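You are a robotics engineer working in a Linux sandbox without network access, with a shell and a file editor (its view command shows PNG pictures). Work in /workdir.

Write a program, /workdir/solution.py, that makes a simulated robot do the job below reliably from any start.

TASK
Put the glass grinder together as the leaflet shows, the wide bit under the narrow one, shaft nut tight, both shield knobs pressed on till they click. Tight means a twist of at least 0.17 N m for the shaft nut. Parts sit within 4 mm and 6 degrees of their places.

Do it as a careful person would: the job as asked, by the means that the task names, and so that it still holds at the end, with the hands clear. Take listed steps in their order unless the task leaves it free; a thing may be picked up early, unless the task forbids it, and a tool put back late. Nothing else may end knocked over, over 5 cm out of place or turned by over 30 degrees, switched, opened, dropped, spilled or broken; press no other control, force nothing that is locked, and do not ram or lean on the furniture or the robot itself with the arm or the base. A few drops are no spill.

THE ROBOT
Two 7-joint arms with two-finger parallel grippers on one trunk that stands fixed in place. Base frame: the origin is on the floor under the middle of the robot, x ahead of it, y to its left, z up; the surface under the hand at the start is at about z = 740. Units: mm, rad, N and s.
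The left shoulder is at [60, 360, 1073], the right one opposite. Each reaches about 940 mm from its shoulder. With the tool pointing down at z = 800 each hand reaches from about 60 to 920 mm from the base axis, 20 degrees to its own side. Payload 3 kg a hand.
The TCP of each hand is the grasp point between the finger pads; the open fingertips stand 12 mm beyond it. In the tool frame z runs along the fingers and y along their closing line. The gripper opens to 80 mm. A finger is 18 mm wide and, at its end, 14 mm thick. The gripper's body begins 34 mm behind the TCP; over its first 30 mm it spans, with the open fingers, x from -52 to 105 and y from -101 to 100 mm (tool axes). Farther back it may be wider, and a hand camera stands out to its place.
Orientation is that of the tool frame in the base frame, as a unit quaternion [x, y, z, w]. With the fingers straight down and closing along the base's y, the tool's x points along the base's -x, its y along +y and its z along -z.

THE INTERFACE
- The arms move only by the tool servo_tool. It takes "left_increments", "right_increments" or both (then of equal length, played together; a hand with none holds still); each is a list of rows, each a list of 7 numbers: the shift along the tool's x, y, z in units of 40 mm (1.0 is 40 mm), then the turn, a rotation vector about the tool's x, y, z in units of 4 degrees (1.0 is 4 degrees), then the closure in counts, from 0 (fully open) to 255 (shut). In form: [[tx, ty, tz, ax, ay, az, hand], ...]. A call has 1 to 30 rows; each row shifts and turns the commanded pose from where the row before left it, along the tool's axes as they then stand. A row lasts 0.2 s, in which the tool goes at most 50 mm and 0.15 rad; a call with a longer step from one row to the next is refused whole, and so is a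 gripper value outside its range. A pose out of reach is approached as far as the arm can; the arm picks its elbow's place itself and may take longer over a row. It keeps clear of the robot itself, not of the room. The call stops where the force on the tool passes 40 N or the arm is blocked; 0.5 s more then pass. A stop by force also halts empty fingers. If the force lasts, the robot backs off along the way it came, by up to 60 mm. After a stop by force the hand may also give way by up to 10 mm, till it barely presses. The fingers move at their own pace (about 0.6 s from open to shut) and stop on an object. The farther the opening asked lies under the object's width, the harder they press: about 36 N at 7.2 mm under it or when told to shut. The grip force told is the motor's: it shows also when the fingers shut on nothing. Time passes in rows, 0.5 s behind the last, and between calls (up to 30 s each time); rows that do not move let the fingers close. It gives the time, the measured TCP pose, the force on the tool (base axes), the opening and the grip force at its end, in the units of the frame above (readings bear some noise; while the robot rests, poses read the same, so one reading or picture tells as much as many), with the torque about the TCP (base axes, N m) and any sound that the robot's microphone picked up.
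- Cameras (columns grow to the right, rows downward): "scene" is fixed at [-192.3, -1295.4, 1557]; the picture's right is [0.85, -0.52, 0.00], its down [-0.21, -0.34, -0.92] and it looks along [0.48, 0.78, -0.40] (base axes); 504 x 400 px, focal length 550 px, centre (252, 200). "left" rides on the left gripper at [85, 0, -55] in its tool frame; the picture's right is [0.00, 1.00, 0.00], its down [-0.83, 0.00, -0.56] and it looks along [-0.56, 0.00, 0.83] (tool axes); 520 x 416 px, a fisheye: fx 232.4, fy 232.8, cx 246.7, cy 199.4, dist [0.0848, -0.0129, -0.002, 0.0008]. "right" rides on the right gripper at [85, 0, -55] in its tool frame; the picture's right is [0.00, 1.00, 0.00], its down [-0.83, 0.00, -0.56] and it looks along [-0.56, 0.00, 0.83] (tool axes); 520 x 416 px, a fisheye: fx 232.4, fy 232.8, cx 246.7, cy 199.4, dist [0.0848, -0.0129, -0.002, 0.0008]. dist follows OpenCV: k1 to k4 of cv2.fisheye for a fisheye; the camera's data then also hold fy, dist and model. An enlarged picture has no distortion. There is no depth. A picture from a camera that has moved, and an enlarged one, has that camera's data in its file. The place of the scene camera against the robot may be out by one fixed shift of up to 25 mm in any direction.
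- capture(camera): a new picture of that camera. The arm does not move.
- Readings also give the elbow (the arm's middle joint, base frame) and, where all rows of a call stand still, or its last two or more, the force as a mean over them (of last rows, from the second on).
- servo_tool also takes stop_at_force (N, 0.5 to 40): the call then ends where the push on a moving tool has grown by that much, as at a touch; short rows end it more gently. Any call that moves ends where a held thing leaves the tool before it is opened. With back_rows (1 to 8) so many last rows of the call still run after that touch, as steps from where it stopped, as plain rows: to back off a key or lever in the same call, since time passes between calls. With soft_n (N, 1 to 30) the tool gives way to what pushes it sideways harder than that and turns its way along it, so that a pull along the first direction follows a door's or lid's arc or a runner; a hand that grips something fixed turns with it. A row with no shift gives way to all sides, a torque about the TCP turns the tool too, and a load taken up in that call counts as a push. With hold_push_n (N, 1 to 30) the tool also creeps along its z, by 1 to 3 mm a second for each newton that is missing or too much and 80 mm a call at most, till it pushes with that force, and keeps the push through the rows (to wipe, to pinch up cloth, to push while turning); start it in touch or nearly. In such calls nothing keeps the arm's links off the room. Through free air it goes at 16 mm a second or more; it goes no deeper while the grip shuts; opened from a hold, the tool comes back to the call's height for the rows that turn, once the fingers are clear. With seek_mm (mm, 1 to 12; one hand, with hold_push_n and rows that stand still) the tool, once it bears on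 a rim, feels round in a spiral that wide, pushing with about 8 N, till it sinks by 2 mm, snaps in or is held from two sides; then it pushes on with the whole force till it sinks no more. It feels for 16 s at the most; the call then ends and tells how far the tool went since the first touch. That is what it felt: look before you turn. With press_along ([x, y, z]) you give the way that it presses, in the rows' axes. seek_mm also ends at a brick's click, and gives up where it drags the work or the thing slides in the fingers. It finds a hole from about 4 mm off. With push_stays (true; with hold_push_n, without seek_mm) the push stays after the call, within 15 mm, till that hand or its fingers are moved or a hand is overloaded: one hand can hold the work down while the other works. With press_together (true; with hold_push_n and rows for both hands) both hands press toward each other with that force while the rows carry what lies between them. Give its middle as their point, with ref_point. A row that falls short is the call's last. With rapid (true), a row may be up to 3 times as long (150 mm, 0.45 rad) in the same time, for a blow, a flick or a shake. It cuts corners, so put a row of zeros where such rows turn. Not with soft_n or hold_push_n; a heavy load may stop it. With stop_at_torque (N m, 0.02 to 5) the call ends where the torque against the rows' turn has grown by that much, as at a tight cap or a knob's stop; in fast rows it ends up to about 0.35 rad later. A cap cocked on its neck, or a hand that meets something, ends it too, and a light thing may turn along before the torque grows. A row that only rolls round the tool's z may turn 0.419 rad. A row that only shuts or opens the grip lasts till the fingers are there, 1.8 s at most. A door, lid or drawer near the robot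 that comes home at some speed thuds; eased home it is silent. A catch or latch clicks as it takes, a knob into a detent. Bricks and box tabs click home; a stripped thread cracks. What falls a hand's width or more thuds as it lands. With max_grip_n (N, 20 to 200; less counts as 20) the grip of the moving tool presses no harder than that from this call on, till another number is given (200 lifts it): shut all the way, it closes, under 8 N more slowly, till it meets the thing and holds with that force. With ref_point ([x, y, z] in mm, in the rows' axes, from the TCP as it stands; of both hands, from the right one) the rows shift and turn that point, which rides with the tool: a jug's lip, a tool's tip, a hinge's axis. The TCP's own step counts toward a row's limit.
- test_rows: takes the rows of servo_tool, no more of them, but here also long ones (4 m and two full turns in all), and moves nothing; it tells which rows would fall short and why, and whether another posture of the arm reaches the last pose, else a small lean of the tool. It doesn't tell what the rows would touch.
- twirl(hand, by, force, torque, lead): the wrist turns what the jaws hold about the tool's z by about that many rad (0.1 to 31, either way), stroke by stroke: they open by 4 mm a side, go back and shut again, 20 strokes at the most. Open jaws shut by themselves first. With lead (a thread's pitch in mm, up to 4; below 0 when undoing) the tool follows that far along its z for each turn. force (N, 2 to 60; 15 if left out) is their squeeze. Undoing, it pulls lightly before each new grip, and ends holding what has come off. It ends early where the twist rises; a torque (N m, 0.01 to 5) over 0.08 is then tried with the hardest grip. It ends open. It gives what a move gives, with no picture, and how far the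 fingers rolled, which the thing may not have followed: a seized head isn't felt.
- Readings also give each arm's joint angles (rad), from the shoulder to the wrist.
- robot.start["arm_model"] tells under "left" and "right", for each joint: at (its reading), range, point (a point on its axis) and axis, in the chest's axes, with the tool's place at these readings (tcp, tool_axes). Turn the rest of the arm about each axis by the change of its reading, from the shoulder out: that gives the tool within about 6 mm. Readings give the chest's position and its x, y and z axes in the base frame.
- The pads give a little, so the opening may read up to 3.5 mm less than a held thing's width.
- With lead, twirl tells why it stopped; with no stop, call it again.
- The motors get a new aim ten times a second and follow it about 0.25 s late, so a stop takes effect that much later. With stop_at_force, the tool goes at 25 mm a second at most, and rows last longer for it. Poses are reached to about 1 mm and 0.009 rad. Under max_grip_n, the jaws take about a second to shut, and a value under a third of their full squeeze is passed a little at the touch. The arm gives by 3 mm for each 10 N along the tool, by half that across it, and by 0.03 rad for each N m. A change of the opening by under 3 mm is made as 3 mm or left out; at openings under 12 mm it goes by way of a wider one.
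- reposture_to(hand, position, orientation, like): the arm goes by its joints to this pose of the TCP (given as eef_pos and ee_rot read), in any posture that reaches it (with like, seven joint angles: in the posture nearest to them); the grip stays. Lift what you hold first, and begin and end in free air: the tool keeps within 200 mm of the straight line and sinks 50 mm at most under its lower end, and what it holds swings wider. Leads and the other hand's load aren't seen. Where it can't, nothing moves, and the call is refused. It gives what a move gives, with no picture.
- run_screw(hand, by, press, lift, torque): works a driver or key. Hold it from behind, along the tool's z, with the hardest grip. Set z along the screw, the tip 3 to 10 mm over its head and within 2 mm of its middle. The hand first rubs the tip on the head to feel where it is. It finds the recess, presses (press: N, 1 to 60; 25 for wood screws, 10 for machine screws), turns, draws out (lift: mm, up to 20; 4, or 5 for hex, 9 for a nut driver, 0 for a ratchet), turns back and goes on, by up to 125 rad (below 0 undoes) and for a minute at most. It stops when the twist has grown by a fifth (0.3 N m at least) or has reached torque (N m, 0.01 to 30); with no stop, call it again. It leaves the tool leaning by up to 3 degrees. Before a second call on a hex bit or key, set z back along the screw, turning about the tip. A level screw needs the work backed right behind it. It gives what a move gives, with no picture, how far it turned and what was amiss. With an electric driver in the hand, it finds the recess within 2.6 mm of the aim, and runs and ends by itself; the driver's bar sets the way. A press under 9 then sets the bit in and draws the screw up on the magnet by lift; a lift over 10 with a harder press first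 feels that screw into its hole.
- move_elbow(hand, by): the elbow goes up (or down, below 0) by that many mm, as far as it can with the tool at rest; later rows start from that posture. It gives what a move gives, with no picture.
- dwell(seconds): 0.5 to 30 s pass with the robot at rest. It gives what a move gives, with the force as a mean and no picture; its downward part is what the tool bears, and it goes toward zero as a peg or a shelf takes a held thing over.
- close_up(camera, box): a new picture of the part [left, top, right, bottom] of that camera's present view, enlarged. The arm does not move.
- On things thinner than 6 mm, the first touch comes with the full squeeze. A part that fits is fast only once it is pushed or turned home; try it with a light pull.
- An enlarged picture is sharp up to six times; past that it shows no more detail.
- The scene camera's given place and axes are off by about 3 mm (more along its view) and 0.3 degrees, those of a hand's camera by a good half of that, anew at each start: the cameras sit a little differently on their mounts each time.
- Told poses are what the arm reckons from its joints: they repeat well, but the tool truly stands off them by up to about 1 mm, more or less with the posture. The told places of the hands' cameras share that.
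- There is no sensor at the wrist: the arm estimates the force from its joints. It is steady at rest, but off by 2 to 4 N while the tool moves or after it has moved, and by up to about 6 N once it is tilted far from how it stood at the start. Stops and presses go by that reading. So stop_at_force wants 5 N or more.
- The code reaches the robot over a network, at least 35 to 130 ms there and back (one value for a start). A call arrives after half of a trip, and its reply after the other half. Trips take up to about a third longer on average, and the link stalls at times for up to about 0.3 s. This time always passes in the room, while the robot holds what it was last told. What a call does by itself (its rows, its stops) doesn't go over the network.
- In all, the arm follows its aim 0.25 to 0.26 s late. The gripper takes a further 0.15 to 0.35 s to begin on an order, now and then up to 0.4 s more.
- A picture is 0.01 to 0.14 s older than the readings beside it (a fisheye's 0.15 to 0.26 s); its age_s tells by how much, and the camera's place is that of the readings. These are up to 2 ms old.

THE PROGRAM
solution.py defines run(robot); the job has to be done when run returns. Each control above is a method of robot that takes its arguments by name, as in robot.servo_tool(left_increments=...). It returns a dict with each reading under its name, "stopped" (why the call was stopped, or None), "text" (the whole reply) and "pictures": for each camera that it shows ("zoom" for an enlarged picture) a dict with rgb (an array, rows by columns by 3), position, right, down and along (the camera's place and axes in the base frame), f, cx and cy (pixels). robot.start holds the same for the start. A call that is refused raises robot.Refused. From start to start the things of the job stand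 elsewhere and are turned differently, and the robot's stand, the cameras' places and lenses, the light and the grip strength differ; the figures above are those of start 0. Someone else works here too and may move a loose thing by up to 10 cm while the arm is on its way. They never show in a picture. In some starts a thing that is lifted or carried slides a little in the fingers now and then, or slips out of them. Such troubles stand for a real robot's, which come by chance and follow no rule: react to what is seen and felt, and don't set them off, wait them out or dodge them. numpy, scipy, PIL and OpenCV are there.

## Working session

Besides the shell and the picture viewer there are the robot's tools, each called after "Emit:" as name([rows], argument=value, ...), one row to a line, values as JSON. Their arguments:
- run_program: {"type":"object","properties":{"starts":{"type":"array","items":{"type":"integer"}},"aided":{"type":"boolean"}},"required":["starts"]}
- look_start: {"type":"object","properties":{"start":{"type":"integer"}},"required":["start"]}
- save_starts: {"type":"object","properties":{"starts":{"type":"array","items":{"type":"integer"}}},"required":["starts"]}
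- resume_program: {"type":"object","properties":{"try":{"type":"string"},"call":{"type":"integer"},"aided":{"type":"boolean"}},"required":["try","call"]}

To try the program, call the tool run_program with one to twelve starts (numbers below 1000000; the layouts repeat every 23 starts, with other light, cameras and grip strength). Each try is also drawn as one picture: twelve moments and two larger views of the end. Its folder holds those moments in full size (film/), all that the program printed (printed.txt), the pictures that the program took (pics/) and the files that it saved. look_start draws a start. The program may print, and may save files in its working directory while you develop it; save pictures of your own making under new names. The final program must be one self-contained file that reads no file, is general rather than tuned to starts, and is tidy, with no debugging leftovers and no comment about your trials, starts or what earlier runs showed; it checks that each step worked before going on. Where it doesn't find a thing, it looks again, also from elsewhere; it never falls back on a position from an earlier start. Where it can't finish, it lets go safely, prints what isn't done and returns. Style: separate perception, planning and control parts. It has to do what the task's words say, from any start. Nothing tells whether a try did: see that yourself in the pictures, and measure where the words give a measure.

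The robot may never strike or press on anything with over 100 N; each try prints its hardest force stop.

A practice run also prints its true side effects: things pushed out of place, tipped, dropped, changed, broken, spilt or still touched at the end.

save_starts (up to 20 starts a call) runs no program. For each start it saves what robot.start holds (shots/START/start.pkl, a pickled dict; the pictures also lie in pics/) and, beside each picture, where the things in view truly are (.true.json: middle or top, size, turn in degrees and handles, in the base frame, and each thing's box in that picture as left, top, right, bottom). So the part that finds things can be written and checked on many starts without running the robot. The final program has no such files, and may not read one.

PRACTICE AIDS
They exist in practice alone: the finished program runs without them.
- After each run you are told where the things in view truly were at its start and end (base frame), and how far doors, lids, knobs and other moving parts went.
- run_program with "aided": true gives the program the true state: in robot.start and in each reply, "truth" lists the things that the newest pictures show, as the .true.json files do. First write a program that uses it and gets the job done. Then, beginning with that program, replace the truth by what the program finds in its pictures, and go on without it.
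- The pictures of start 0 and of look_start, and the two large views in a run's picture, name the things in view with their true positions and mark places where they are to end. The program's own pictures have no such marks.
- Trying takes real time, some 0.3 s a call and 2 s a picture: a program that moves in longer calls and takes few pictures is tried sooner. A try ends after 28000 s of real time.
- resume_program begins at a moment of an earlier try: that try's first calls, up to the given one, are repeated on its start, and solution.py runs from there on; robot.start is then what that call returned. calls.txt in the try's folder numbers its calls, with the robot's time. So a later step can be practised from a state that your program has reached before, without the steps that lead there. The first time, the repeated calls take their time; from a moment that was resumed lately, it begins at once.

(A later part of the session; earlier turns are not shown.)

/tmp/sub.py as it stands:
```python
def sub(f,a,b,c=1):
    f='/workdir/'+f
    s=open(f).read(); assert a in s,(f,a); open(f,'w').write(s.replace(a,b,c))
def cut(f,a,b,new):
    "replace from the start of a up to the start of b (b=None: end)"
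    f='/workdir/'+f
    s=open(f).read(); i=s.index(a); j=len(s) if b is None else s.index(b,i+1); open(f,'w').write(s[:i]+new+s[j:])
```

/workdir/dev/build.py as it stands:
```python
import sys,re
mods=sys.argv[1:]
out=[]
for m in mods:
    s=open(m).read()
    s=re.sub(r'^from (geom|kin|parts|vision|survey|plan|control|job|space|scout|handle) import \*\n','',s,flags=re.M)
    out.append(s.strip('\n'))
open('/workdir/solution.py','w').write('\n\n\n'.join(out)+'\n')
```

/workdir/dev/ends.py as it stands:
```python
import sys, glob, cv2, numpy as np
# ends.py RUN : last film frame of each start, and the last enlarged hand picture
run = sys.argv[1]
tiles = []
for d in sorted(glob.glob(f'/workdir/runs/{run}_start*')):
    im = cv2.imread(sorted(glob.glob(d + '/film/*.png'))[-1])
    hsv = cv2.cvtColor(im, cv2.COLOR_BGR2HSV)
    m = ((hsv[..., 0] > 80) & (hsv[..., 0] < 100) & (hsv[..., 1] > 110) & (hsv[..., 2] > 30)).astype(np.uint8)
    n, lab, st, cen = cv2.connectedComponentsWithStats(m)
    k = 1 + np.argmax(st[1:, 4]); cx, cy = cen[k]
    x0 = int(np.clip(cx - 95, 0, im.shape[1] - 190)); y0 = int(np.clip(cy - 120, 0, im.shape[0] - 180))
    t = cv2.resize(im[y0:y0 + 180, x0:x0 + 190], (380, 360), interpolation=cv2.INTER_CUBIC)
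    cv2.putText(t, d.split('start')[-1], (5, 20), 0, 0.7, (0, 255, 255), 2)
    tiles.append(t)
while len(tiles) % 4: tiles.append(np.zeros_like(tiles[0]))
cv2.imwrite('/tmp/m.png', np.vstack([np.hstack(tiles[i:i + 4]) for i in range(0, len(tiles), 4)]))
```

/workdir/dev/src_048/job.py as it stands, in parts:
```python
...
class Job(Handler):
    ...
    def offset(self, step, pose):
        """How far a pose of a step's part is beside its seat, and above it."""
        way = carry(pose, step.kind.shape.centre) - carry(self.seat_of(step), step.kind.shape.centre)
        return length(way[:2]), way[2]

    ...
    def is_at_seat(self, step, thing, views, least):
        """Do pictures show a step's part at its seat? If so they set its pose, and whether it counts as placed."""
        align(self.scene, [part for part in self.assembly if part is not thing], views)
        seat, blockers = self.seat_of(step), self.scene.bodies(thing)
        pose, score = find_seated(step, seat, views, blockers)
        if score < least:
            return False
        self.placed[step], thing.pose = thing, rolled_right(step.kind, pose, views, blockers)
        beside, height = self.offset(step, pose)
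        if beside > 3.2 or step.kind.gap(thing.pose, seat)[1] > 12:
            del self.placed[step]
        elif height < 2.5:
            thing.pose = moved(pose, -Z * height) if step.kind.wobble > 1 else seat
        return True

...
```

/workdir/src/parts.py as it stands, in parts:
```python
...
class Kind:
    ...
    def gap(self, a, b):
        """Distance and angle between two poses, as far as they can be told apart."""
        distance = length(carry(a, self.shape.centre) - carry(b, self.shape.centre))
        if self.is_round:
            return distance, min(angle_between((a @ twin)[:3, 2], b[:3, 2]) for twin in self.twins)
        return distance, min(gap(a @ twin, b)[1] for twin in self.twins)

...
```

View /tmp/m.png

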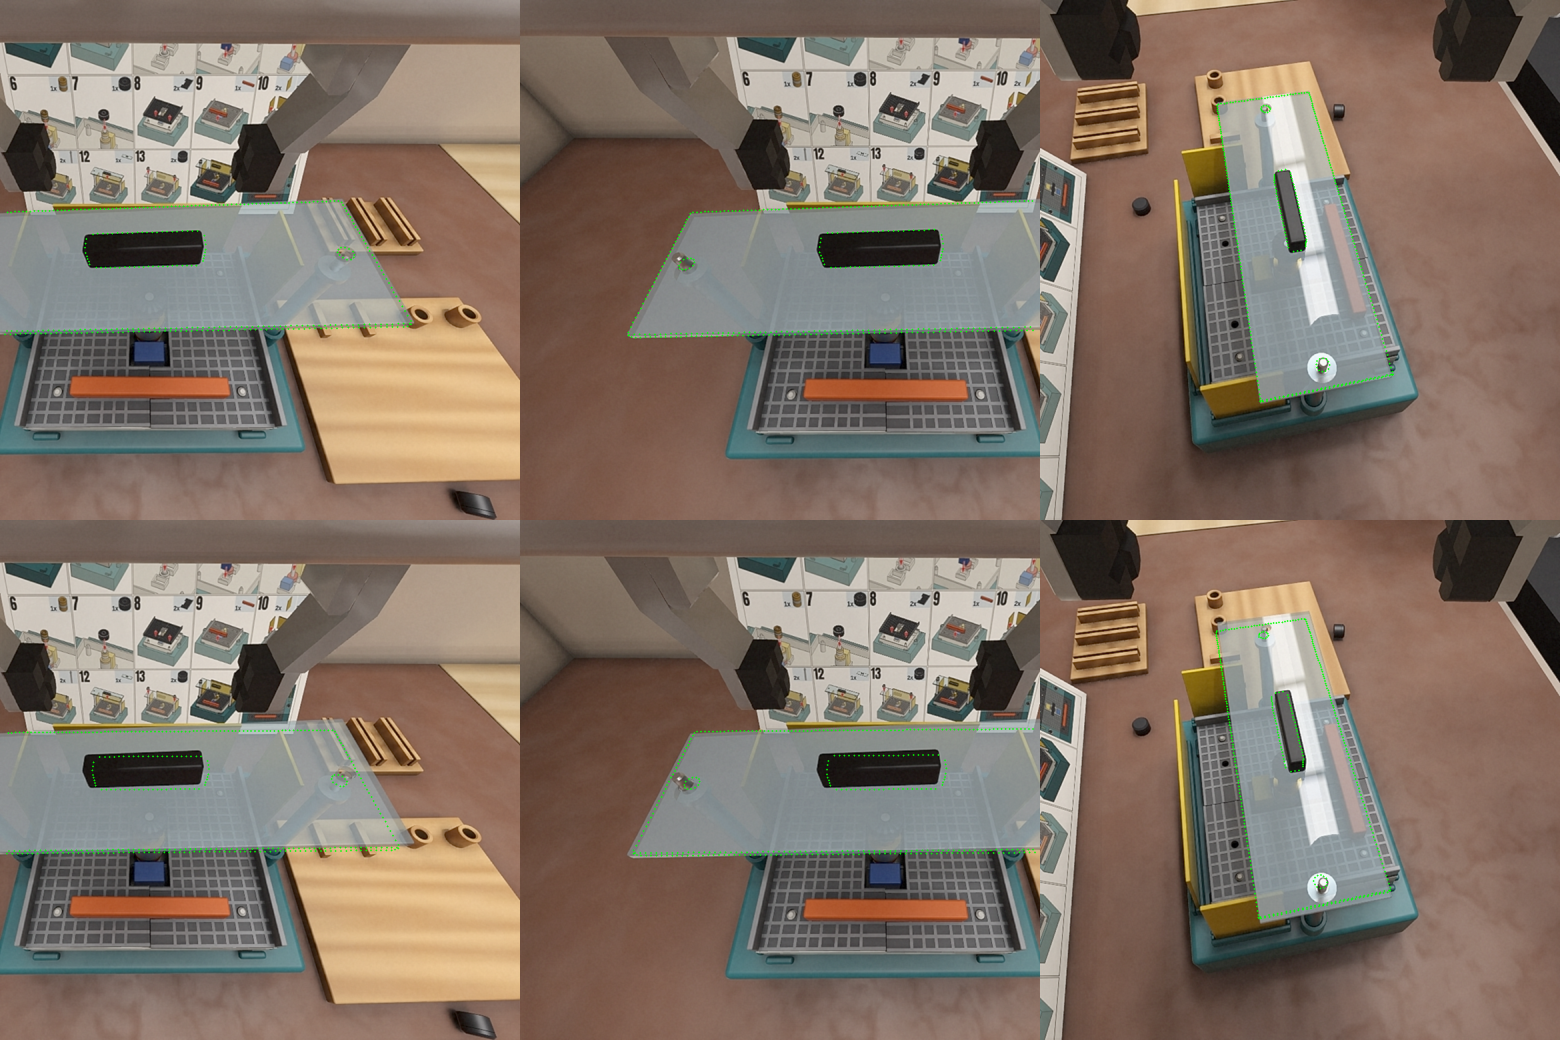

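```bash
cd /workdir/dev; cat > /tmp/ed.py <<'EOF'
from sub import *
sub('src/job.py','''        beside, height = self.offset(step, pose)
        if beside > 3.2 or step.kind.gap(thing.pose, seat)[1] > 12:
            del self.placed[step]
''','''        (beside, height), slant = self.offset(step, pose), step.kind.gap(thing.pose, seat)[1]
        is_cocked = height >= 2.5 and math.radians(slant - step.kind.wobble) * step.kind.shape.radius > 3
        if beside > 3.2 or slant > 12 or is_cocked:
            del self.placed[step]
''')
EOF
PYTHONPATH=/tmp python3 /tmp/ed.py; for f in ../runs/04[0-8]_start*/log.txt; do grep -B3 "is not in the fingers" $f | grep -v "   grip" | grep -A2 "left the tool" | grep -E "left the tool|not in the fingers" | paste - - | sed -E 's/.*servo_tool (left|right) (\{[^}]*\}) (\[[^]]*\]).*stopped in row ([0-9]*).*MISHAP the (.*) is not.*/\5 \2 \3 row \4/' ; done | sort | cut -c1-110
```

```text
## context 9
e10.py = dev runner with injected drops (STEPS, DROPS, RANDOM_DROPS), goes on after failed steps. 041: tip grasp of flat narrow guard works (table and board).
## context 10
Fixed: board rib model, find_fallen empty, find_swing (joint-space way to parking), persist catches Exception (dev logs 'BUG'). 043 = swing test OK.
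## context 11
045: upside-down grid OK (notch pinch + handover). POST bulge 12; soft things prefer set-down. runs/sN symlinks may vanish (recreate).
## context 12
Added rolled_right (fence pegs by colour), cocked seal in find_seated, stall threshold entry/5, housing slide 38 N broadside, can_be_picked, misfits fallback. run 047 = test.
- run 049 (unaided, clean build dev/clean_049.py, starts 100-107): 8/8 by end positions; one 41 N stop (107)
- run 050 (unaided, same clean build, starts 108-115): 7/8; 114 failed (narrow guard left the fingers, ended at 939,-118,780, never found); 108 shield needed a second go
eye shield {'stop_at_force': 30} [665.6, 184.2, 1003.0] row 4
eye shield {} [604.6, 485.7, 987.7] row 18
eye shield {} [653.2, 549.1, 908.2] row 12
fence {} [507.4, -108.1, 908.0] row 13
fence {} [660.7, -0.1, 885.1] row 6
fence {} [750.5, 47.8, 912.2] row 4
narrow bit {} [440.6, 53.2, 831.9] row 5
narrow bit {} [623.9, -229.7, 783.3] row 1
narrow bit {} [680.0, 32.6, 923.1] row 12
narrow guard {} [578.7, 8.3, 916.8] row 12
narrow guard {} [609.6, 66.7, 1047.8] row 4
narrow guard {} [659.0, -48.7, 959.6] row 16
narrow guard {} [750.9, -141.9, 953.7] row 12
shaft nut {} [380.3, 4.3, 764.9] row 6
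shaft nut {} [544.7, -136.1, 884.7] row 13
shaft seal {'hold_push_n': 28, 'press_along': [0.7263625172380344, -0.10315919793513595, 0.6795260653080246], 
shaft seal {} [376.4, -24.3, 881.6] row 20
shield post {} [688.9, -77.6, 1028.7] row 10
water tray {} [508.0, 445.2, 899.5] row 6
water tray {} [534.3, 438.6, 899.3] row 6
water tray {} [638.4, 415.7, 872.8] row 5
wick sponge {} [508.6, -91.6, 809.9] row 3
wick sponge {} [514.1, 17.6, 955.2] row 12
wick sponge {} [680.6, 308.3, 860.8] row 1
wick sponge {} [696.8, 199.3, 858.0] row 1
wide bit {'stop_at_force': 15.0} [483.9, -111.1, 790.2] row 5
work grid {'stop_at_force': 15.0} [794.2, 494.5, 784.9] row 5
work grid {} [622.6, 260.2, 938.5] row 4
work grid {} [696.7, 190.6, 939.4] row 15
work grid {} [737.2, 570.3, 888.5] row 6
work grid {} [752.0, 511.8, 939.7] row 11
work grid {} [785.3, 397.4, 939.0] row 15
work grid {} [792.9, 413.3, 940.1] row 12
work grid {} [831.2, 492.8, 912.5] row 7
```

```bash
cd /workdir; cat src/kin.py src/space.py; sed -n '/^def find_walls/,/^def likely_spots/p' src/survey.py
```

```text
from survey import *

# ======================================================================
# PLANNING: kinematics
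# ======================================================================

DOWNWARD = turn(Y, 180)


def tool_pose(position, yaw=0.0, lean=0.0):
    """A hand over a point; its camera looks toward yaw, and lean tips the fingers that way."""
    return shift(*position) @ turn(Z, yaw) @ turn(Y, -lean) @ DOWNWARD


def lean_and_yaw(pose):
    """Splits a hand's orientation into a lean from straight down (rotation vector) and a yaw."""
    axis = np.cross(-Z, pose[:3, 2])
    lean = unit(axis) * math.radians(angle_between(-Z, pose[:3, 2]))
    upright = cv2.Rodrigues(-lean)[0] @ pose[:3, :3]
    return lean, heading(-upright[:, 0])


class Kinematics:
    """One arm's joints, for many poses at a time."""

    def __init__(self, start, hand):
        model = start["arm_model"][hand]
        chest = frame(Rotation.from_matrix(np.transpose(start["chest axes"])).as_matrix(), start["chest position"])
        self.at = np.array(model["at"])
        self.low, self.high = np.transpose(model["range"])
        self.points = carry(chest, model["point"])
        self.axes = unit(np.array(model["axis"]) @ chest[:3, :3].T)
        self.tool = chest @ frame(Rotation.from_matrix(np.transpose(model["tool_axes"])).as_matrix(), model["tcp"])
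        self.skew = np.array([np.cross(np.eye(3), axis) for axis in self.axes])
        self.shoulder = self.points[0]
        self.mirror = float(np.sign(self.axes[0, 2]))
        wrist = carry(inverse(self.tool), self.points[5])
        self.wrist_depth, self.wrist_offset = -wrist[2], length(wrist[:2])

    def forward(self, joints):
        """Tool poses, joint points and joint axes."""
        count = len(joints)
        rotation, origin = np.tile(np.eye(3), (count, 1, 1)), np.zeros((count, 3))
        points, axes = np.zeros((2, count, 7, 3))
        angles = (joints - self.at)[:, :, None, None]
        steps = np.eye(3) + np.sin(angles) * self.skew + (1 - np.cos(angles)) * (self.skew @ self.skew)
        for k in range(7):
            points[:, k] = rotation @ self.points[k] + origin
            axes[:, k] = rotation @ self.axes[k]
            rotation = rotation @ steps[:, k]
            origin = points[:, k] - rotation @ self.points[k]
        poses = np.tile(np.eye(4), (count, 1, 1))
        poses[:, :3, :3] = rotation @ self.tool[:3, :3]
        poses[:, :3, 3] = rotation @ self.tool[:3, 3] + origin
        return poses, points, axes

    def _converge(self, targets, joints, rounds, pull):
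        """Damped least squares; pull draws the elbow toward the plane above the shoulder."""
        lever = 300.0
        for _ in range(rounds):
            poses, points, axes = self.forward(joints)
            error = np.hstack([(targets[:, :3, 3] - poses[:, :3, 3]) / lever,
                               rotvec(targets[:, :3, :3] @ poses[:, :3, :3].transpose(0, 2, 1))])
            jacobian = np.concatenate([np.cross(axes, poses[:, None, :3, 3] - points) / lever, axes], 2)
            wish = np.zeros_like(joints)
            wish[:, 2] = -pull * joints[:, 2]
            rest = error - np.einsum("nji,nj->ni", jacobian, wish)
            square = jacobian.transpose(0, 2, 1) @ jacobian + 2e-3 * np.eye(6)
            step = wish + (jacobian @ np.linalg.solve(square, rest[:, :, None]))[:, :, 0]
            joints = joints + step / np.maximum(1, np.abs(step).max(1, keepdims=True) / 0.35)
            joints[:, :6] = np.clip(joints[:, :6], self.low[:6], self.high[:6])
            joints[:, 3] = np.maximum(joints[:, 3], 0.56)
        return joints, np.linalg.norm(error, axis=1) * lever

    def stretch(self, tools):
        """How far from the shoulder the wrist has to be at least for each pose."""
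        way = tools[..., :3, 3] - self.wrist_depth * tools[..., :3, 2] - self.shoulder
        along = (way * tools[..., :3, 2]).sum(-1)
        return np.hypot(along, np.sqrt(np.maximum((way ** 2).sum(-1) - along ** 2, 0)) - self.wrist_offset)

    def links(self, joints):
        """The middles of balls that fill the forearm and the wrist."""
        _, (points,), (axes,) = self.forward(np.array([joints], float))
        elbow, wrist, bulge = points[3], points[5], 68 * axes[5]
        return np.array([*np.linspace(elbow, wrist, 5), wrist + bulge, wrist - bulge, points[6]])

    def spare(self, joints):
        """How far the joints are from their ends and from a stretched elbow (rad)."""
        room = np.minimum(joints - self.low, self.high - joints)
        return np.minimum(room.min(-1), 1.5 * (joints[..., 3] - 0.56))

    def solve(self, targets):
        """Elbow-up postures for the poses, and the room that each leaves (negative: out of reach)."""
        targets = np.asarray(targets)
        way = targets[:, :3, 3] - self.shoulder
        bearing = np.arctan2(way[:, 1], way[:, 0])
        yaws = np.radians([lean_and_yaw(pose)[1] for pose in targets])
        joints = np.tile([0.0, 0.35, 0.0, 1.8, 0.0, 1.0, 0.0], (len(targets), 1))
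        joints[:, 0], joints[:, 6] = self.mirror * bearing, self.mirror * (bearing - yaws)
        joints, _ = self._converge(targets, joints, 14, 0.5)
        joints, error = self._converge(targets, joints, 8, 0.0)
        middle = (self.low[6] + self.high[6]) / 2
        joints[:, 6] = (joints[:, 6] - middle + math.pi) % (2 * math.pi) - math.pi + middle
        return joints, np.where(error < 1.0, self.spare(joints), -error / 100)

    def track(self, joints, path):
        """The postures along a path of close poses, from a given posture, and the least room on it."""
        postures, room = [], np.inf
        joints = np.array([joints], float)
        for pose in path:
            joints, error = self._converge(pose[None], joints, 4, 0.0)
            postures.append(joints[0])
            room = min(room, self.spare(joints[0]) if error[0] < 4 else -1.0)
            if room < 0:
                break
        return np.array(postures), room


def straight(a, b, step=40.0, swing=7.0):
    """Poses from a (left out) to b, at most step mm and swing degrees apart."""
    distance, angle = gap(a, b)
    count = max(1, math.ceil(distance / step), math.ceil(angle / swing))
    return [between(a, b, (k + 1) / count) for k in range(count)]


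def sweep(a, b, long_way, step=40.0, swing=7.0):
    """Like straight, but the hand's lean and its yaw change apart, the yaw the short or the long way round."""
    (lean_a, yaw_a), (lean_b, yaw_b) = lean_and_yaw(a), lean_and_yaw(b)
    change = (yaw_b - yaw_a + 180) % 360 - 180
    if long_way:
        change -= math.copysign(360, change)
    angle = abs(change) + math.degrees(length(lean_b - lean_a))
    count = max(1, math.ceil(gap(a, b)[0] / step), math.ceil(angle / swing))
    path = []
    for share in (np.arange(count) + 1) / count:
        lean = cv2.Rodrigues(lean_a + share * (lean_b - lean_a))[0]
        rotation = lean @ (turn(Z, yaw_a + share * change) @ DOWNWARD)[:3, :3]
        path.append(frame(rotation, a[:3, 3] + share * (b[:3, 3] - a[:3, 3])))
    return path
from kin import *

# ======================================================================
# PLANNING: free space, paths and viewpoints
# ======================================================================

LINK_RADIUS = 60.0
LINK = Shape(15.0).turned([(0, -50), (LINK_RADIUS, -50), (LINK_RADIUS, 50), (0, 50)], weight=0)
FULL_STRETCH = 712.0
CRUISING = 50.0
CHANCE = np.random.default_rng(0)


def parking_pose(arm):
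    return tool_pose((390, 530 * arm.side, 1100))


def arm_bodies(arm, tool, joints, opening):
    return [(hand_shape(round(opening)), tool)] + [(LINK, shift(*ball)) for ball in arm.kinematics.links(joints)]


class Space:
    """Tells how much room a body or an arm has among obstacles."""

    def __init__(self, bodies):
        self.bodies = list(bodies)
        self.middles, self.halves = np.stack([shape.extent(pose) for shape, pose in self.bodies], 1)

    def above_table(self):
        return Space(itertools.compress(self.bodies, self.middles[:, 2] > TABLE))

    def nearby(self, middle, half, margin):
        """The obstacles that may lie within a margin of an upright box, the nearest first."""
        gaps = (abs(self.middles - middle) - self.halves - half).max(1)
        return [self.bodies[k] for k in np.argsort(gaps)[:(gaps < margin).sum()]]

    def room(self, shape, pose, cap, least=-np.inf):
        """The gap to the nearest obstacle, up to cap; it gives up once that is under least."""
        for body in self.nearby(*shape.extent(pose), cap):
            cap = clearance(shape, pose, *body, cap)
            if cap < least:
                break
        return cap

    def lets_pass(self, shape, poses, margin):
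        return all(self.room(shape, pose, margin, margin) >= margin for pose in poses)

    def distance(self, points, cap):
        bodies = self.nearby((points.max(0) + points.min(0)) / 2, np.ptp(points, axis=0) / 2, cap)
        distances = (shape.distance(carry(inverse(pose), points), cap) for shape, pose in bodies)
        return functools.reduce(np.minimum, distances, np.full(len(points), cap))

    def heights(self):
        return height_map(self.bodies)

    def is_under(self, shape, poses):
        """A quick, rough test for many poses of a body: do the obstacles stay below it?"""
        left = np.arange(len(poses))
        for stride in (97, 23, 5):
            points, kept = shape.skin[::stride].T, [left[:0]]
            for batch in np.array_split(left, len(left) * points.size // 300000 + 1):
                x, y, z = (poses[batch, :3, :3] @ points + poses[batch, :3, 3:]).swapaxes(0, 1)
                kept.append(batch[(self.heights.take(map_cells(x, y), mode="clip") < z).all(1)])
            left = np.concatenate(kept)
        return np.isin(np.arange(len(poses)), left)

    def link_room(self, arm, joints):
        return self.distance(arm.kinematics.links(joints), 2 * LINK_RADIUS).min() - LINK_RADIUS


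def reach_cost(arm, tools):
    """A first price for poses of the hand by their lean, a low camera and the arm's stretch; infinite out of reach."""
    lean = np.degrees(np.arccos(np.clip(-tools[..., 2, 2], -1, 1)))
    stretch = arm.kinematics.stretch(tools)
    cost = (lean / 45) ** 2 + 2.5 * np.minimum(tools[..., 2, 0], 0) ** 2 + np.maximum(0, (stretch - FULL_STRETCH + 50) / 50) ** 2
    return np.where((stretch < FULL_STRETCH) & (lean < 100), cost, np.inf)


def joint_cost(spare):
    return np.where(spare > 0.12, 2 * np.maximum(0, 1 - spare / 0.6) ** 2, np.inf)


def withdrawn(arm, pose, offset):
    """A pose of the hand shifted, and drawn toward the shoulder where that would take it out of reach."""
    most = max(FULL_STRETCH - 12, arm.kinematics.stretch(pose))
    inward = unit((arm.kinematics.shoulder - pose[:3, 3]) * (1, 1, 0))
    pose = moved(pose, offset)
    return moved(pose, inward * max(0.0, 1.1 * (arm.kinematics.stretch(pose) - most)))


def climb(arm, pose, height):
    """Poses from a given one up to a height."""
    rise = max(height - pose[2, 3], 0.5)
    return [withdrawn(arm, pose, Z * part) for part in np.linspace(0, rise, math.ceil((rise - 1) / 20) + 1)]


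def cargo(arm):
    """The shapes of a hand and of its load, each with its pose in the tool's frame."""
    return [(hand_shape(round(arm.opening)), SAME)] + ([(arm.load.kind.shape, arm.hold)] if arm.load else [])


def find_path(arm, target, space):
    """A way for a hand and its load: the legs of poses up and across, and the one down to the target; or None."""
    start, shapes, ((goal,), _) = arm.pose, cargo(arm), arm.kinematics.solve([target])
    corners = np.vstack([carry(own, shape.corners) for shape, own in shapes])

    def is_free(poses, margin, at_ends=np.inf):
        for pose in poses[len(poses) // 2::-1] + poses[len(poses) // 2 + 1:]:
            least = min(margin, at_ends + min(length((pose - end)[:2, 3]) for end in (start, target)) / 6)
            if any(space.room(shape, pose @ own, least, least) < least for shape, own in shapes):
                return False
        return True

    def is_high(poses):
        return all(carry(pose, corners)[:, 2].min() > TABLE + CRUISING for pose in poses)

    def is_in_reach(poses):
        postures, spare = arm.kinematics.track(arm.joints, poses)
        is_wrist_flipped = abs(postures[-1][6] - goal[6]) > 1.9 and not is_short
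        return spare > 0.03 and not is_wrist_flipped and all(space.link_room(arm, joints) > 0 for joints in postures[1::2])

    is_short = gap(start, target)[0] < 40 and gap(start, target)[1] < 15
    lowest = min(start[2, 3], target[2, 3])
    middle = np.array([520.0, 250.0 * arm.side, 1050.0])
    detours = [[]] + [[tool_pose(middle, yaw * arm.side)] for yaw in (-60, -130, 10)]
    for at_ends, detour, rise in [*itertools.product([22], detours, (0, 25, 55, 90, 130, 180, 240, 310)),
                                  *itertools.product([4], detours, (180, 130, 90, 240, 55, 25, 0))]:
        up, down = climb(arm, start, lowest + rise), climb(arm, target, lowest + rise)[::-1]
        stops, up, down = [up[-1], *detour, down[0]], up[1:], down[1:]
        for long_ways in itertools.product((False, True), repeat=len(stops) - 1):
            across = [sweep(a, b, long_way) for a, b, long_way in zip(stops, stops[1:], long_ways)]
            way = sum(across, [])
            if ((is_free(way, 2) if is_short else is_high(way) and is_free(stops[:1] + way, 22, at_ends))
                    and is_free(up[1:] + down[:-1], 0) and is_in_reach(up[1::2] + way + down[::-2][::-1])):
                return [up, *across], down
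    return None


def find_swing(arm, space):
    """Postures through which an arm can go by its joints to its parking pose; none if there is no such way."""
    kinematics = arm.kinematics
    (goal,), _ = kinematics.solve([parking_pose(arm)])
    least = min(space.room(shape, arm.pose @ own, 30.0) for shape, own in cargo(arm)) - 2

    def is_free(joints, margin):
        (pose,), _, _ = kinematics.forward(joints[None])
        return (pose[0, 3] > 280 and kinematics.spare(joints) > 0 and space.link_room(arm, joints) > 0
                and all(space.lets_pass(shape, [pose @ own], margin) for shape, own in cargo(arm)))

    for spread in np.linspace(0.1, 0.8, 300):
        via = arm.joints + CHANCE.uniform(0.1, 0.6) * (goal - arm.joints) + spread * CHANCE.normal(size=7)
        legs = [np.linspace(a, b, 4 * math.ceil(abs(b - a).max() / 0.3) + 1)[1:] for a, b in ((arm.joints, via), (via, goal))]
        if all(is_free(joints, min(40, least + 4 * k)) for k, joints in enumerate(np.vstack(legs))):
            return list(np.vstack(legs)[3::4])
    return []


def edge_on(pose, centre):
    """Eyes round a point that lie in the plane of a pose's x and z."""
    return list(centre + 200 * ring(8)[:, :2] @ pose[:3, [0, 2]].T)


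def find_viewpoint(arms, centre, radius, space, blockers, earlier):
    """An arm and a pose from which its camera sees a ball well, and from another side than the earlier eyes."""
    probes = centre + np.vstack([ring(6) * radius * 0.5, Z * 0])
    options = []
    for arm in arms:
        for farther, lean, yaw in itertools.product((1.0, 1.4, 2.0), (-22, 0, 18), range(0, 360, 20)):
            tool = tool_pose((0, 0, 0), yaw, lean)
            camera = tool @ arm.camera.mount
            eye = centre - camera[:3, 2] * (165 + 1.1 * radius) * farther
            tool = moved(tool, eye - camera[:3, 3])
            alike = sum(max(0.0, 1 - angle_between(eye - centre, other - centre) / 55) ** 2 for other in earlier)
            distance, angle = gap(arm.pose, tool)
            cost = reach_cost(arm, tool) + 1.5 * (farther - 1) + 8 * alike + distance / 700 + angle / 300
            options.append((float(cost), arm, tool, eye))
    best = (np.inf, None, None)
    for cost, arm, tool, eye in sorted(options, key=lambda option: option[0]):
        if cost >= best[0]:
            break
        hidden = np.zeros(len(probes), bool)
        for shape, pose in blockers:
            hidden |= shape.hides(carry(inverse(pose), probes), carry(inverse(pose), eye))
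        cost += 8 * hidden.mean()
        if cost >= best[0] or space.room(hand_shape(round(arm.opening)), tool, 28, 27) < 27:
            continue
        (joints,), (spare,) = arm.kinematics.solve([tool])
        cost += joint_cost(spare)
        if cost < best[0] and space.link_room(arm, joints) > 15:
            best = (cost, arm, tool)
    return best[1:]
def find_walls(scene, views):
    """Bounds the table by where its colour ends, and stands walls at its far and left edges."""
    cells = scene.cells(8.0)
    top = votes(cells, "table", views, []) > 0.4
    for axis in (0, 1):
        ticks = np.moveaxis(cells[..., axis], axis, 0)[:, 0][top.sum(1 - axis) >= 12]
        scene.high[axis] = ticks.max()
    stand_walls(scene)


def stand_walls(scene):
    far, left = scene.high
    for xs, ys, zs in (((far, far + 200), (-1500, left + 200), (0, 2500)), ((-500, far), (left, left + 200), (0, 2500)),
                       ((240, far), (-1500, left), (TABLE - 200, TABLE))):
        scene.fixtures.append((Shape(400).box(xs, ys, zs, weight=0), SAME))


def find_leaflet(scene, views):
    """The pose of the leaflet, which stands facing the robot, and how well the pictures agree."""
    found = [(None, 0.0)]
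    for spot in likely_spots(scene, LEAFLET, views, 130, ())[:3]:
        near = [view for view in views if view.shows(view.project(spot + ring(12) * 170)).any()]
        poses = [LEAFLET.resting(turn(Z, yaw) @ LEAFLET.lies[0], *spot[:2], TABLE + 4.5) for yaw in range(-12, 13, 2)]
        found.append(search(LEAFLET, poses, patch(130, 6, X, Y), near, [], 6, belief((15, 15, 2), (0.1, 0.5, 5)), 4))
    return best_of(found)


def leaflet_stand(leaflet):
    """A body that fills the room under the leaflet."""
    stand = Shape(20)
    for height in range(50, 251, 50):
        stand.box((0.58 * height + 6, 200), (-170, 170), (0, height), weight=0)
    return stand, flat_pose(*leaflet.pose[:2, 3], TABLE, heading(leaflet.pose[:3, 1]) - 90)


def likely_spots(scene, kind, views, rise, floors):
```

```bash
cd /workdir; ls; ls dev | head -100; cat dev/mk.sh; diff -r src dev/src_048 | head -80
```

```text
dev
lay.py
lay2.py
pics
runs
shots
solution.py
src
start0
ba.py
ba2.py
build.py
chk.py
cl.py
clean_049.py
crop.py
d2.py
data.py
e1.py
e10.py
e2.py
e3.py
e4.py
e5.py
e6.py
e7.py
e8.py
e9.py
ends.py
fit1.py
fit2.py
geom_old.py
last.sh
lg.sh
lib0.py
lib1.py
log.py
mk.sh
mont.py
np.py
pa.sh
pc.py
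pm.py
pmodels.py
q.py
res.sh
sh.sh
sim.py
slips.py
src_042
src_044
src_046
src_048
sub.py
t10.py
t11.py
t12.py
t13.py
t14.py
t15.py
t16.py
t17.py
t18.py
t19.py
t2.py
t20.py
t21.py
t22.py
t23.py
t24.py
t25.py
t26.py
t27.py
t28.py
t29.py
t3.py
t30.py
t31.py
t32.py
t33.py
t34.py
t35.py
t36.py
t37.py
t38.py
t39.py
t4.py
t40.py
t41.py
t42.py
t5.py
t50.py
t51.py
t52.py
t53.py
t6.py
t60.py
t61.py
t62.py
t7.py
t8.py
t9.py
t_kin.py
tmap.py
tri.py
und.py
#!/bin/sh
# usage: mk.sh extra dev files
cd /workdir/dev
M=""
for m in geom parts vision survey kin space plan control scout handle job; do [ -f ../src/$m.py ] && M="$M ../src/$m.py"; done
python3 build.py $M "$@" && python3 -c "import ast;ast.parse(open('/workdir/solution.py').read())" && wc -l /workdir/solution.py
diff -r src/job.py dev/src_048/job.py
281,283c281,282
<         (beside, height), slant = self.offset(step, pose), step.kind.gap(thing.pose, seat)[1]
<         is_cocked = height >= 2.5 and math.radians(slant - step.kind.wobble) * step.kind.shape.radius > 3
<         if beside > 3.2 or slant > 12 or is_cocked:
---
>         beside, height = self.offset(step, pose)
>         if beside > 3.2 or step.kind.gap(thing.pose, seat)[1] > 12:
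diff -r src/parts.py dev/src_048/parts.py
255,256c255
< GUARD_LIES = [turn(X, 2.5), ON_BACK, turn(X, 2.5) @ ON_END]
< WIDE_GUARD, NARROW_GUARD = (block_kind(name, "yellow", width, 3, 85, 0.5, GUARD_LIES, is_slim=True, wobble=5.0)
---
> WIDE_GUARD, NARROW_GUARD = (block_kind(name, "yellow", width, 3, 85, 0.5, (turn(X, 2.5), ON_BACK), is_slim=True, wobble=5.0)
```

```bash
cd /workdir/dev; python3 ends.py 050
```

```text
Traceback (most recent call last):
  File "/workdir/dev/ends.py", line 10, in <module>
    k = 1 + np.argmax(st[1:, 4]); cx, cy = cen[k]
            ~~~~~~~~~^^^^^^^^^^^
ValueError: attempt to get argmax of an empty sequence
```

```bash
cd /workdir/dev; cat ends.py; ls ../runs/050 ../runs/050/* | head -60
```

```text
import sys, glob, cv2, numpy as np
# ends.py RUN : last film frame of each start, and the last enlarged hand picture
run = sys.argv[1]
tiles = []
for d in sorted(glob.glob(f'/workdir/runs/{run}_start*')):
    im = cv2.imread(sorted(glob.glob(d + '/film/*.png'))[-1])
    hsv = cv2.cvtColor(im, cv2.COLOR_BGR2HSV)
    m = ((hsv[..., 0] > 80) & (hsv[..., 0] < 100) & (hsv[..., 1] > 110) & (hsv[..., 2] > 30)).astype(np.uint8)
    n, lab, st, cen = cv2.connectedComponentsWithStats(m)
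    k = 1 + np.argmax(st[1:, 4]); cx, cy = cen[k]
    x0 = int(np.clip(cx - 95, 0, im.shape[1] - 190)); y0 = int(np.clip(cy - 120, 0, im.shape[0] - 180))
    t = cv2.resize(im[y0:y0 + 180, x0:x0 + 190], (380, 360), interpolation=cv2.INTER_CUBIC)
    cv2.putText(t, d.split('start')[-1], (5, 20), 0, 0.7, (0, 255, 255), 2)
    tiles.append(t)
while len(tiles) % 4: tiles.append(np.zeros_like(tiles[0]))
cv2.imwrite('/tmp/m.png', np.vstack([np.hstack(tiles[i:i + 4]) for i in range(0, len(tiles), 4)]))ls: cannot access '../runs/050': No such file or directory
ls: cannot access '../runs/050/*': No such file or directory
```

```bash
cd /workdir/runs; ls -d 050* 049*; for d in 050*; do ls $d/film | tail -1; done; ls 050_start108
```

```text
049_start100
049_start101
049_start102
049_start103
049_start104
049_start105
049_start106
049_start107
050_start108
050_start109
050_start110
050_start111
050_start112
050_start113
050_start114
050_start115
11_2305s.png
11_1844s.png
11_2225s.png
11_1902s.png
11_1948s.png
11_1950s.png
11_5426s.png
11_1988s.png
calls.txt
film
film.png
pics
printed.txt
solution.py
```

```bash
cd /workdir/dev; sed -i 's/    k = 1 + np.argmax(st\[1:, 4\]); cx, cy = cen\[k\]/    cx, cy = cen[1 + np.argmax(st[1:, 4])] if n > 1 else (252, 200)/' ends.py; python3 ends.py 050
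```

```text
(no output)
```

View /tmp/m.png

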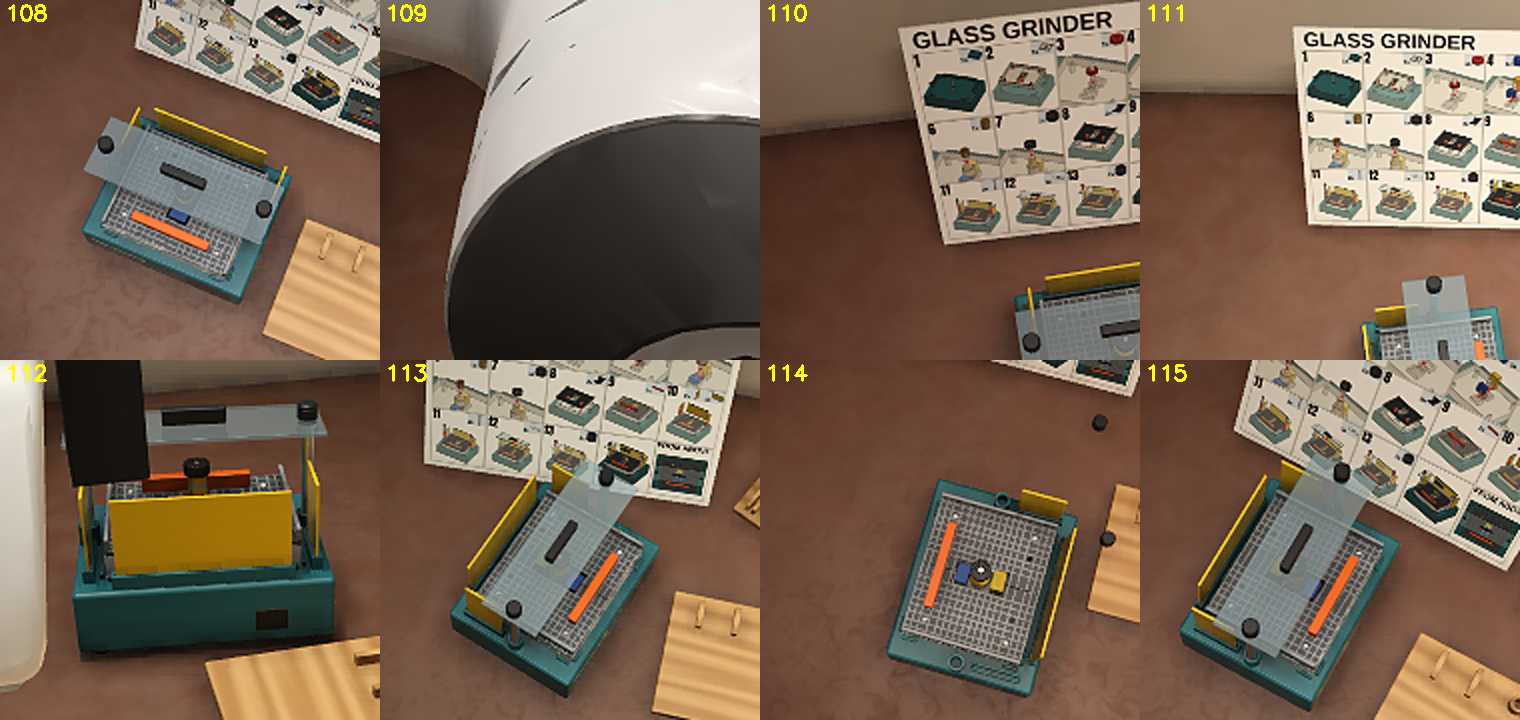

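```bash
cd /workdir/dev; ./mk.sh log.py e5.py; python3 und.py; cat e5.py; wc -l ../src/*.py
```

```text
3364 /workdir/solution.py
unused globals ['_mi', 'rel']
unused methods []
unknown self attrs []
RESUME=None
def run(robot):
    try:
        w=resumed(robot,*RESUME) if RESUME else Job(robot)
        if not RESUME: w.persist('survey',w.survey)
        if not RESUME or w.at=='CC': w.persist('clear',w.clear_the_way)
        for step in w.steps:
            if not w.do(step) and step not in w.placed:
                log('FAILED',step.name);dump_job(w,'failed%02d_%d.pkl'%(w.steps.index(step),DEV['calls']));break
        w.persist('leave',w.leave)
        log('not done:',[s.name for s in w.steps if not w.is_done(s)]);dump_job(w,'end.pkl')
    except BaseException: log(traceback.format_exc());print('EXC',traceback.format_exc()[-300:])
    log('END cpu %.0f real %.0f mem %d'%(time.process_time(),time.time()-DEV['t0'],resource.getrusage(0).ru_maxrss/1000))
   200 ../src/control.py
   318 ../src/geom.py
   167 ../src/handle.py
   401 ../src/job.py
   139 ../src/kin.py
   340 ../src/parts.py
   498 ../src/plan.py
   210 ../src/scout.py
   192 ../src/space.py
   389 ../src/survey.py
   363 ../src/vision.py
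  3217 total
```

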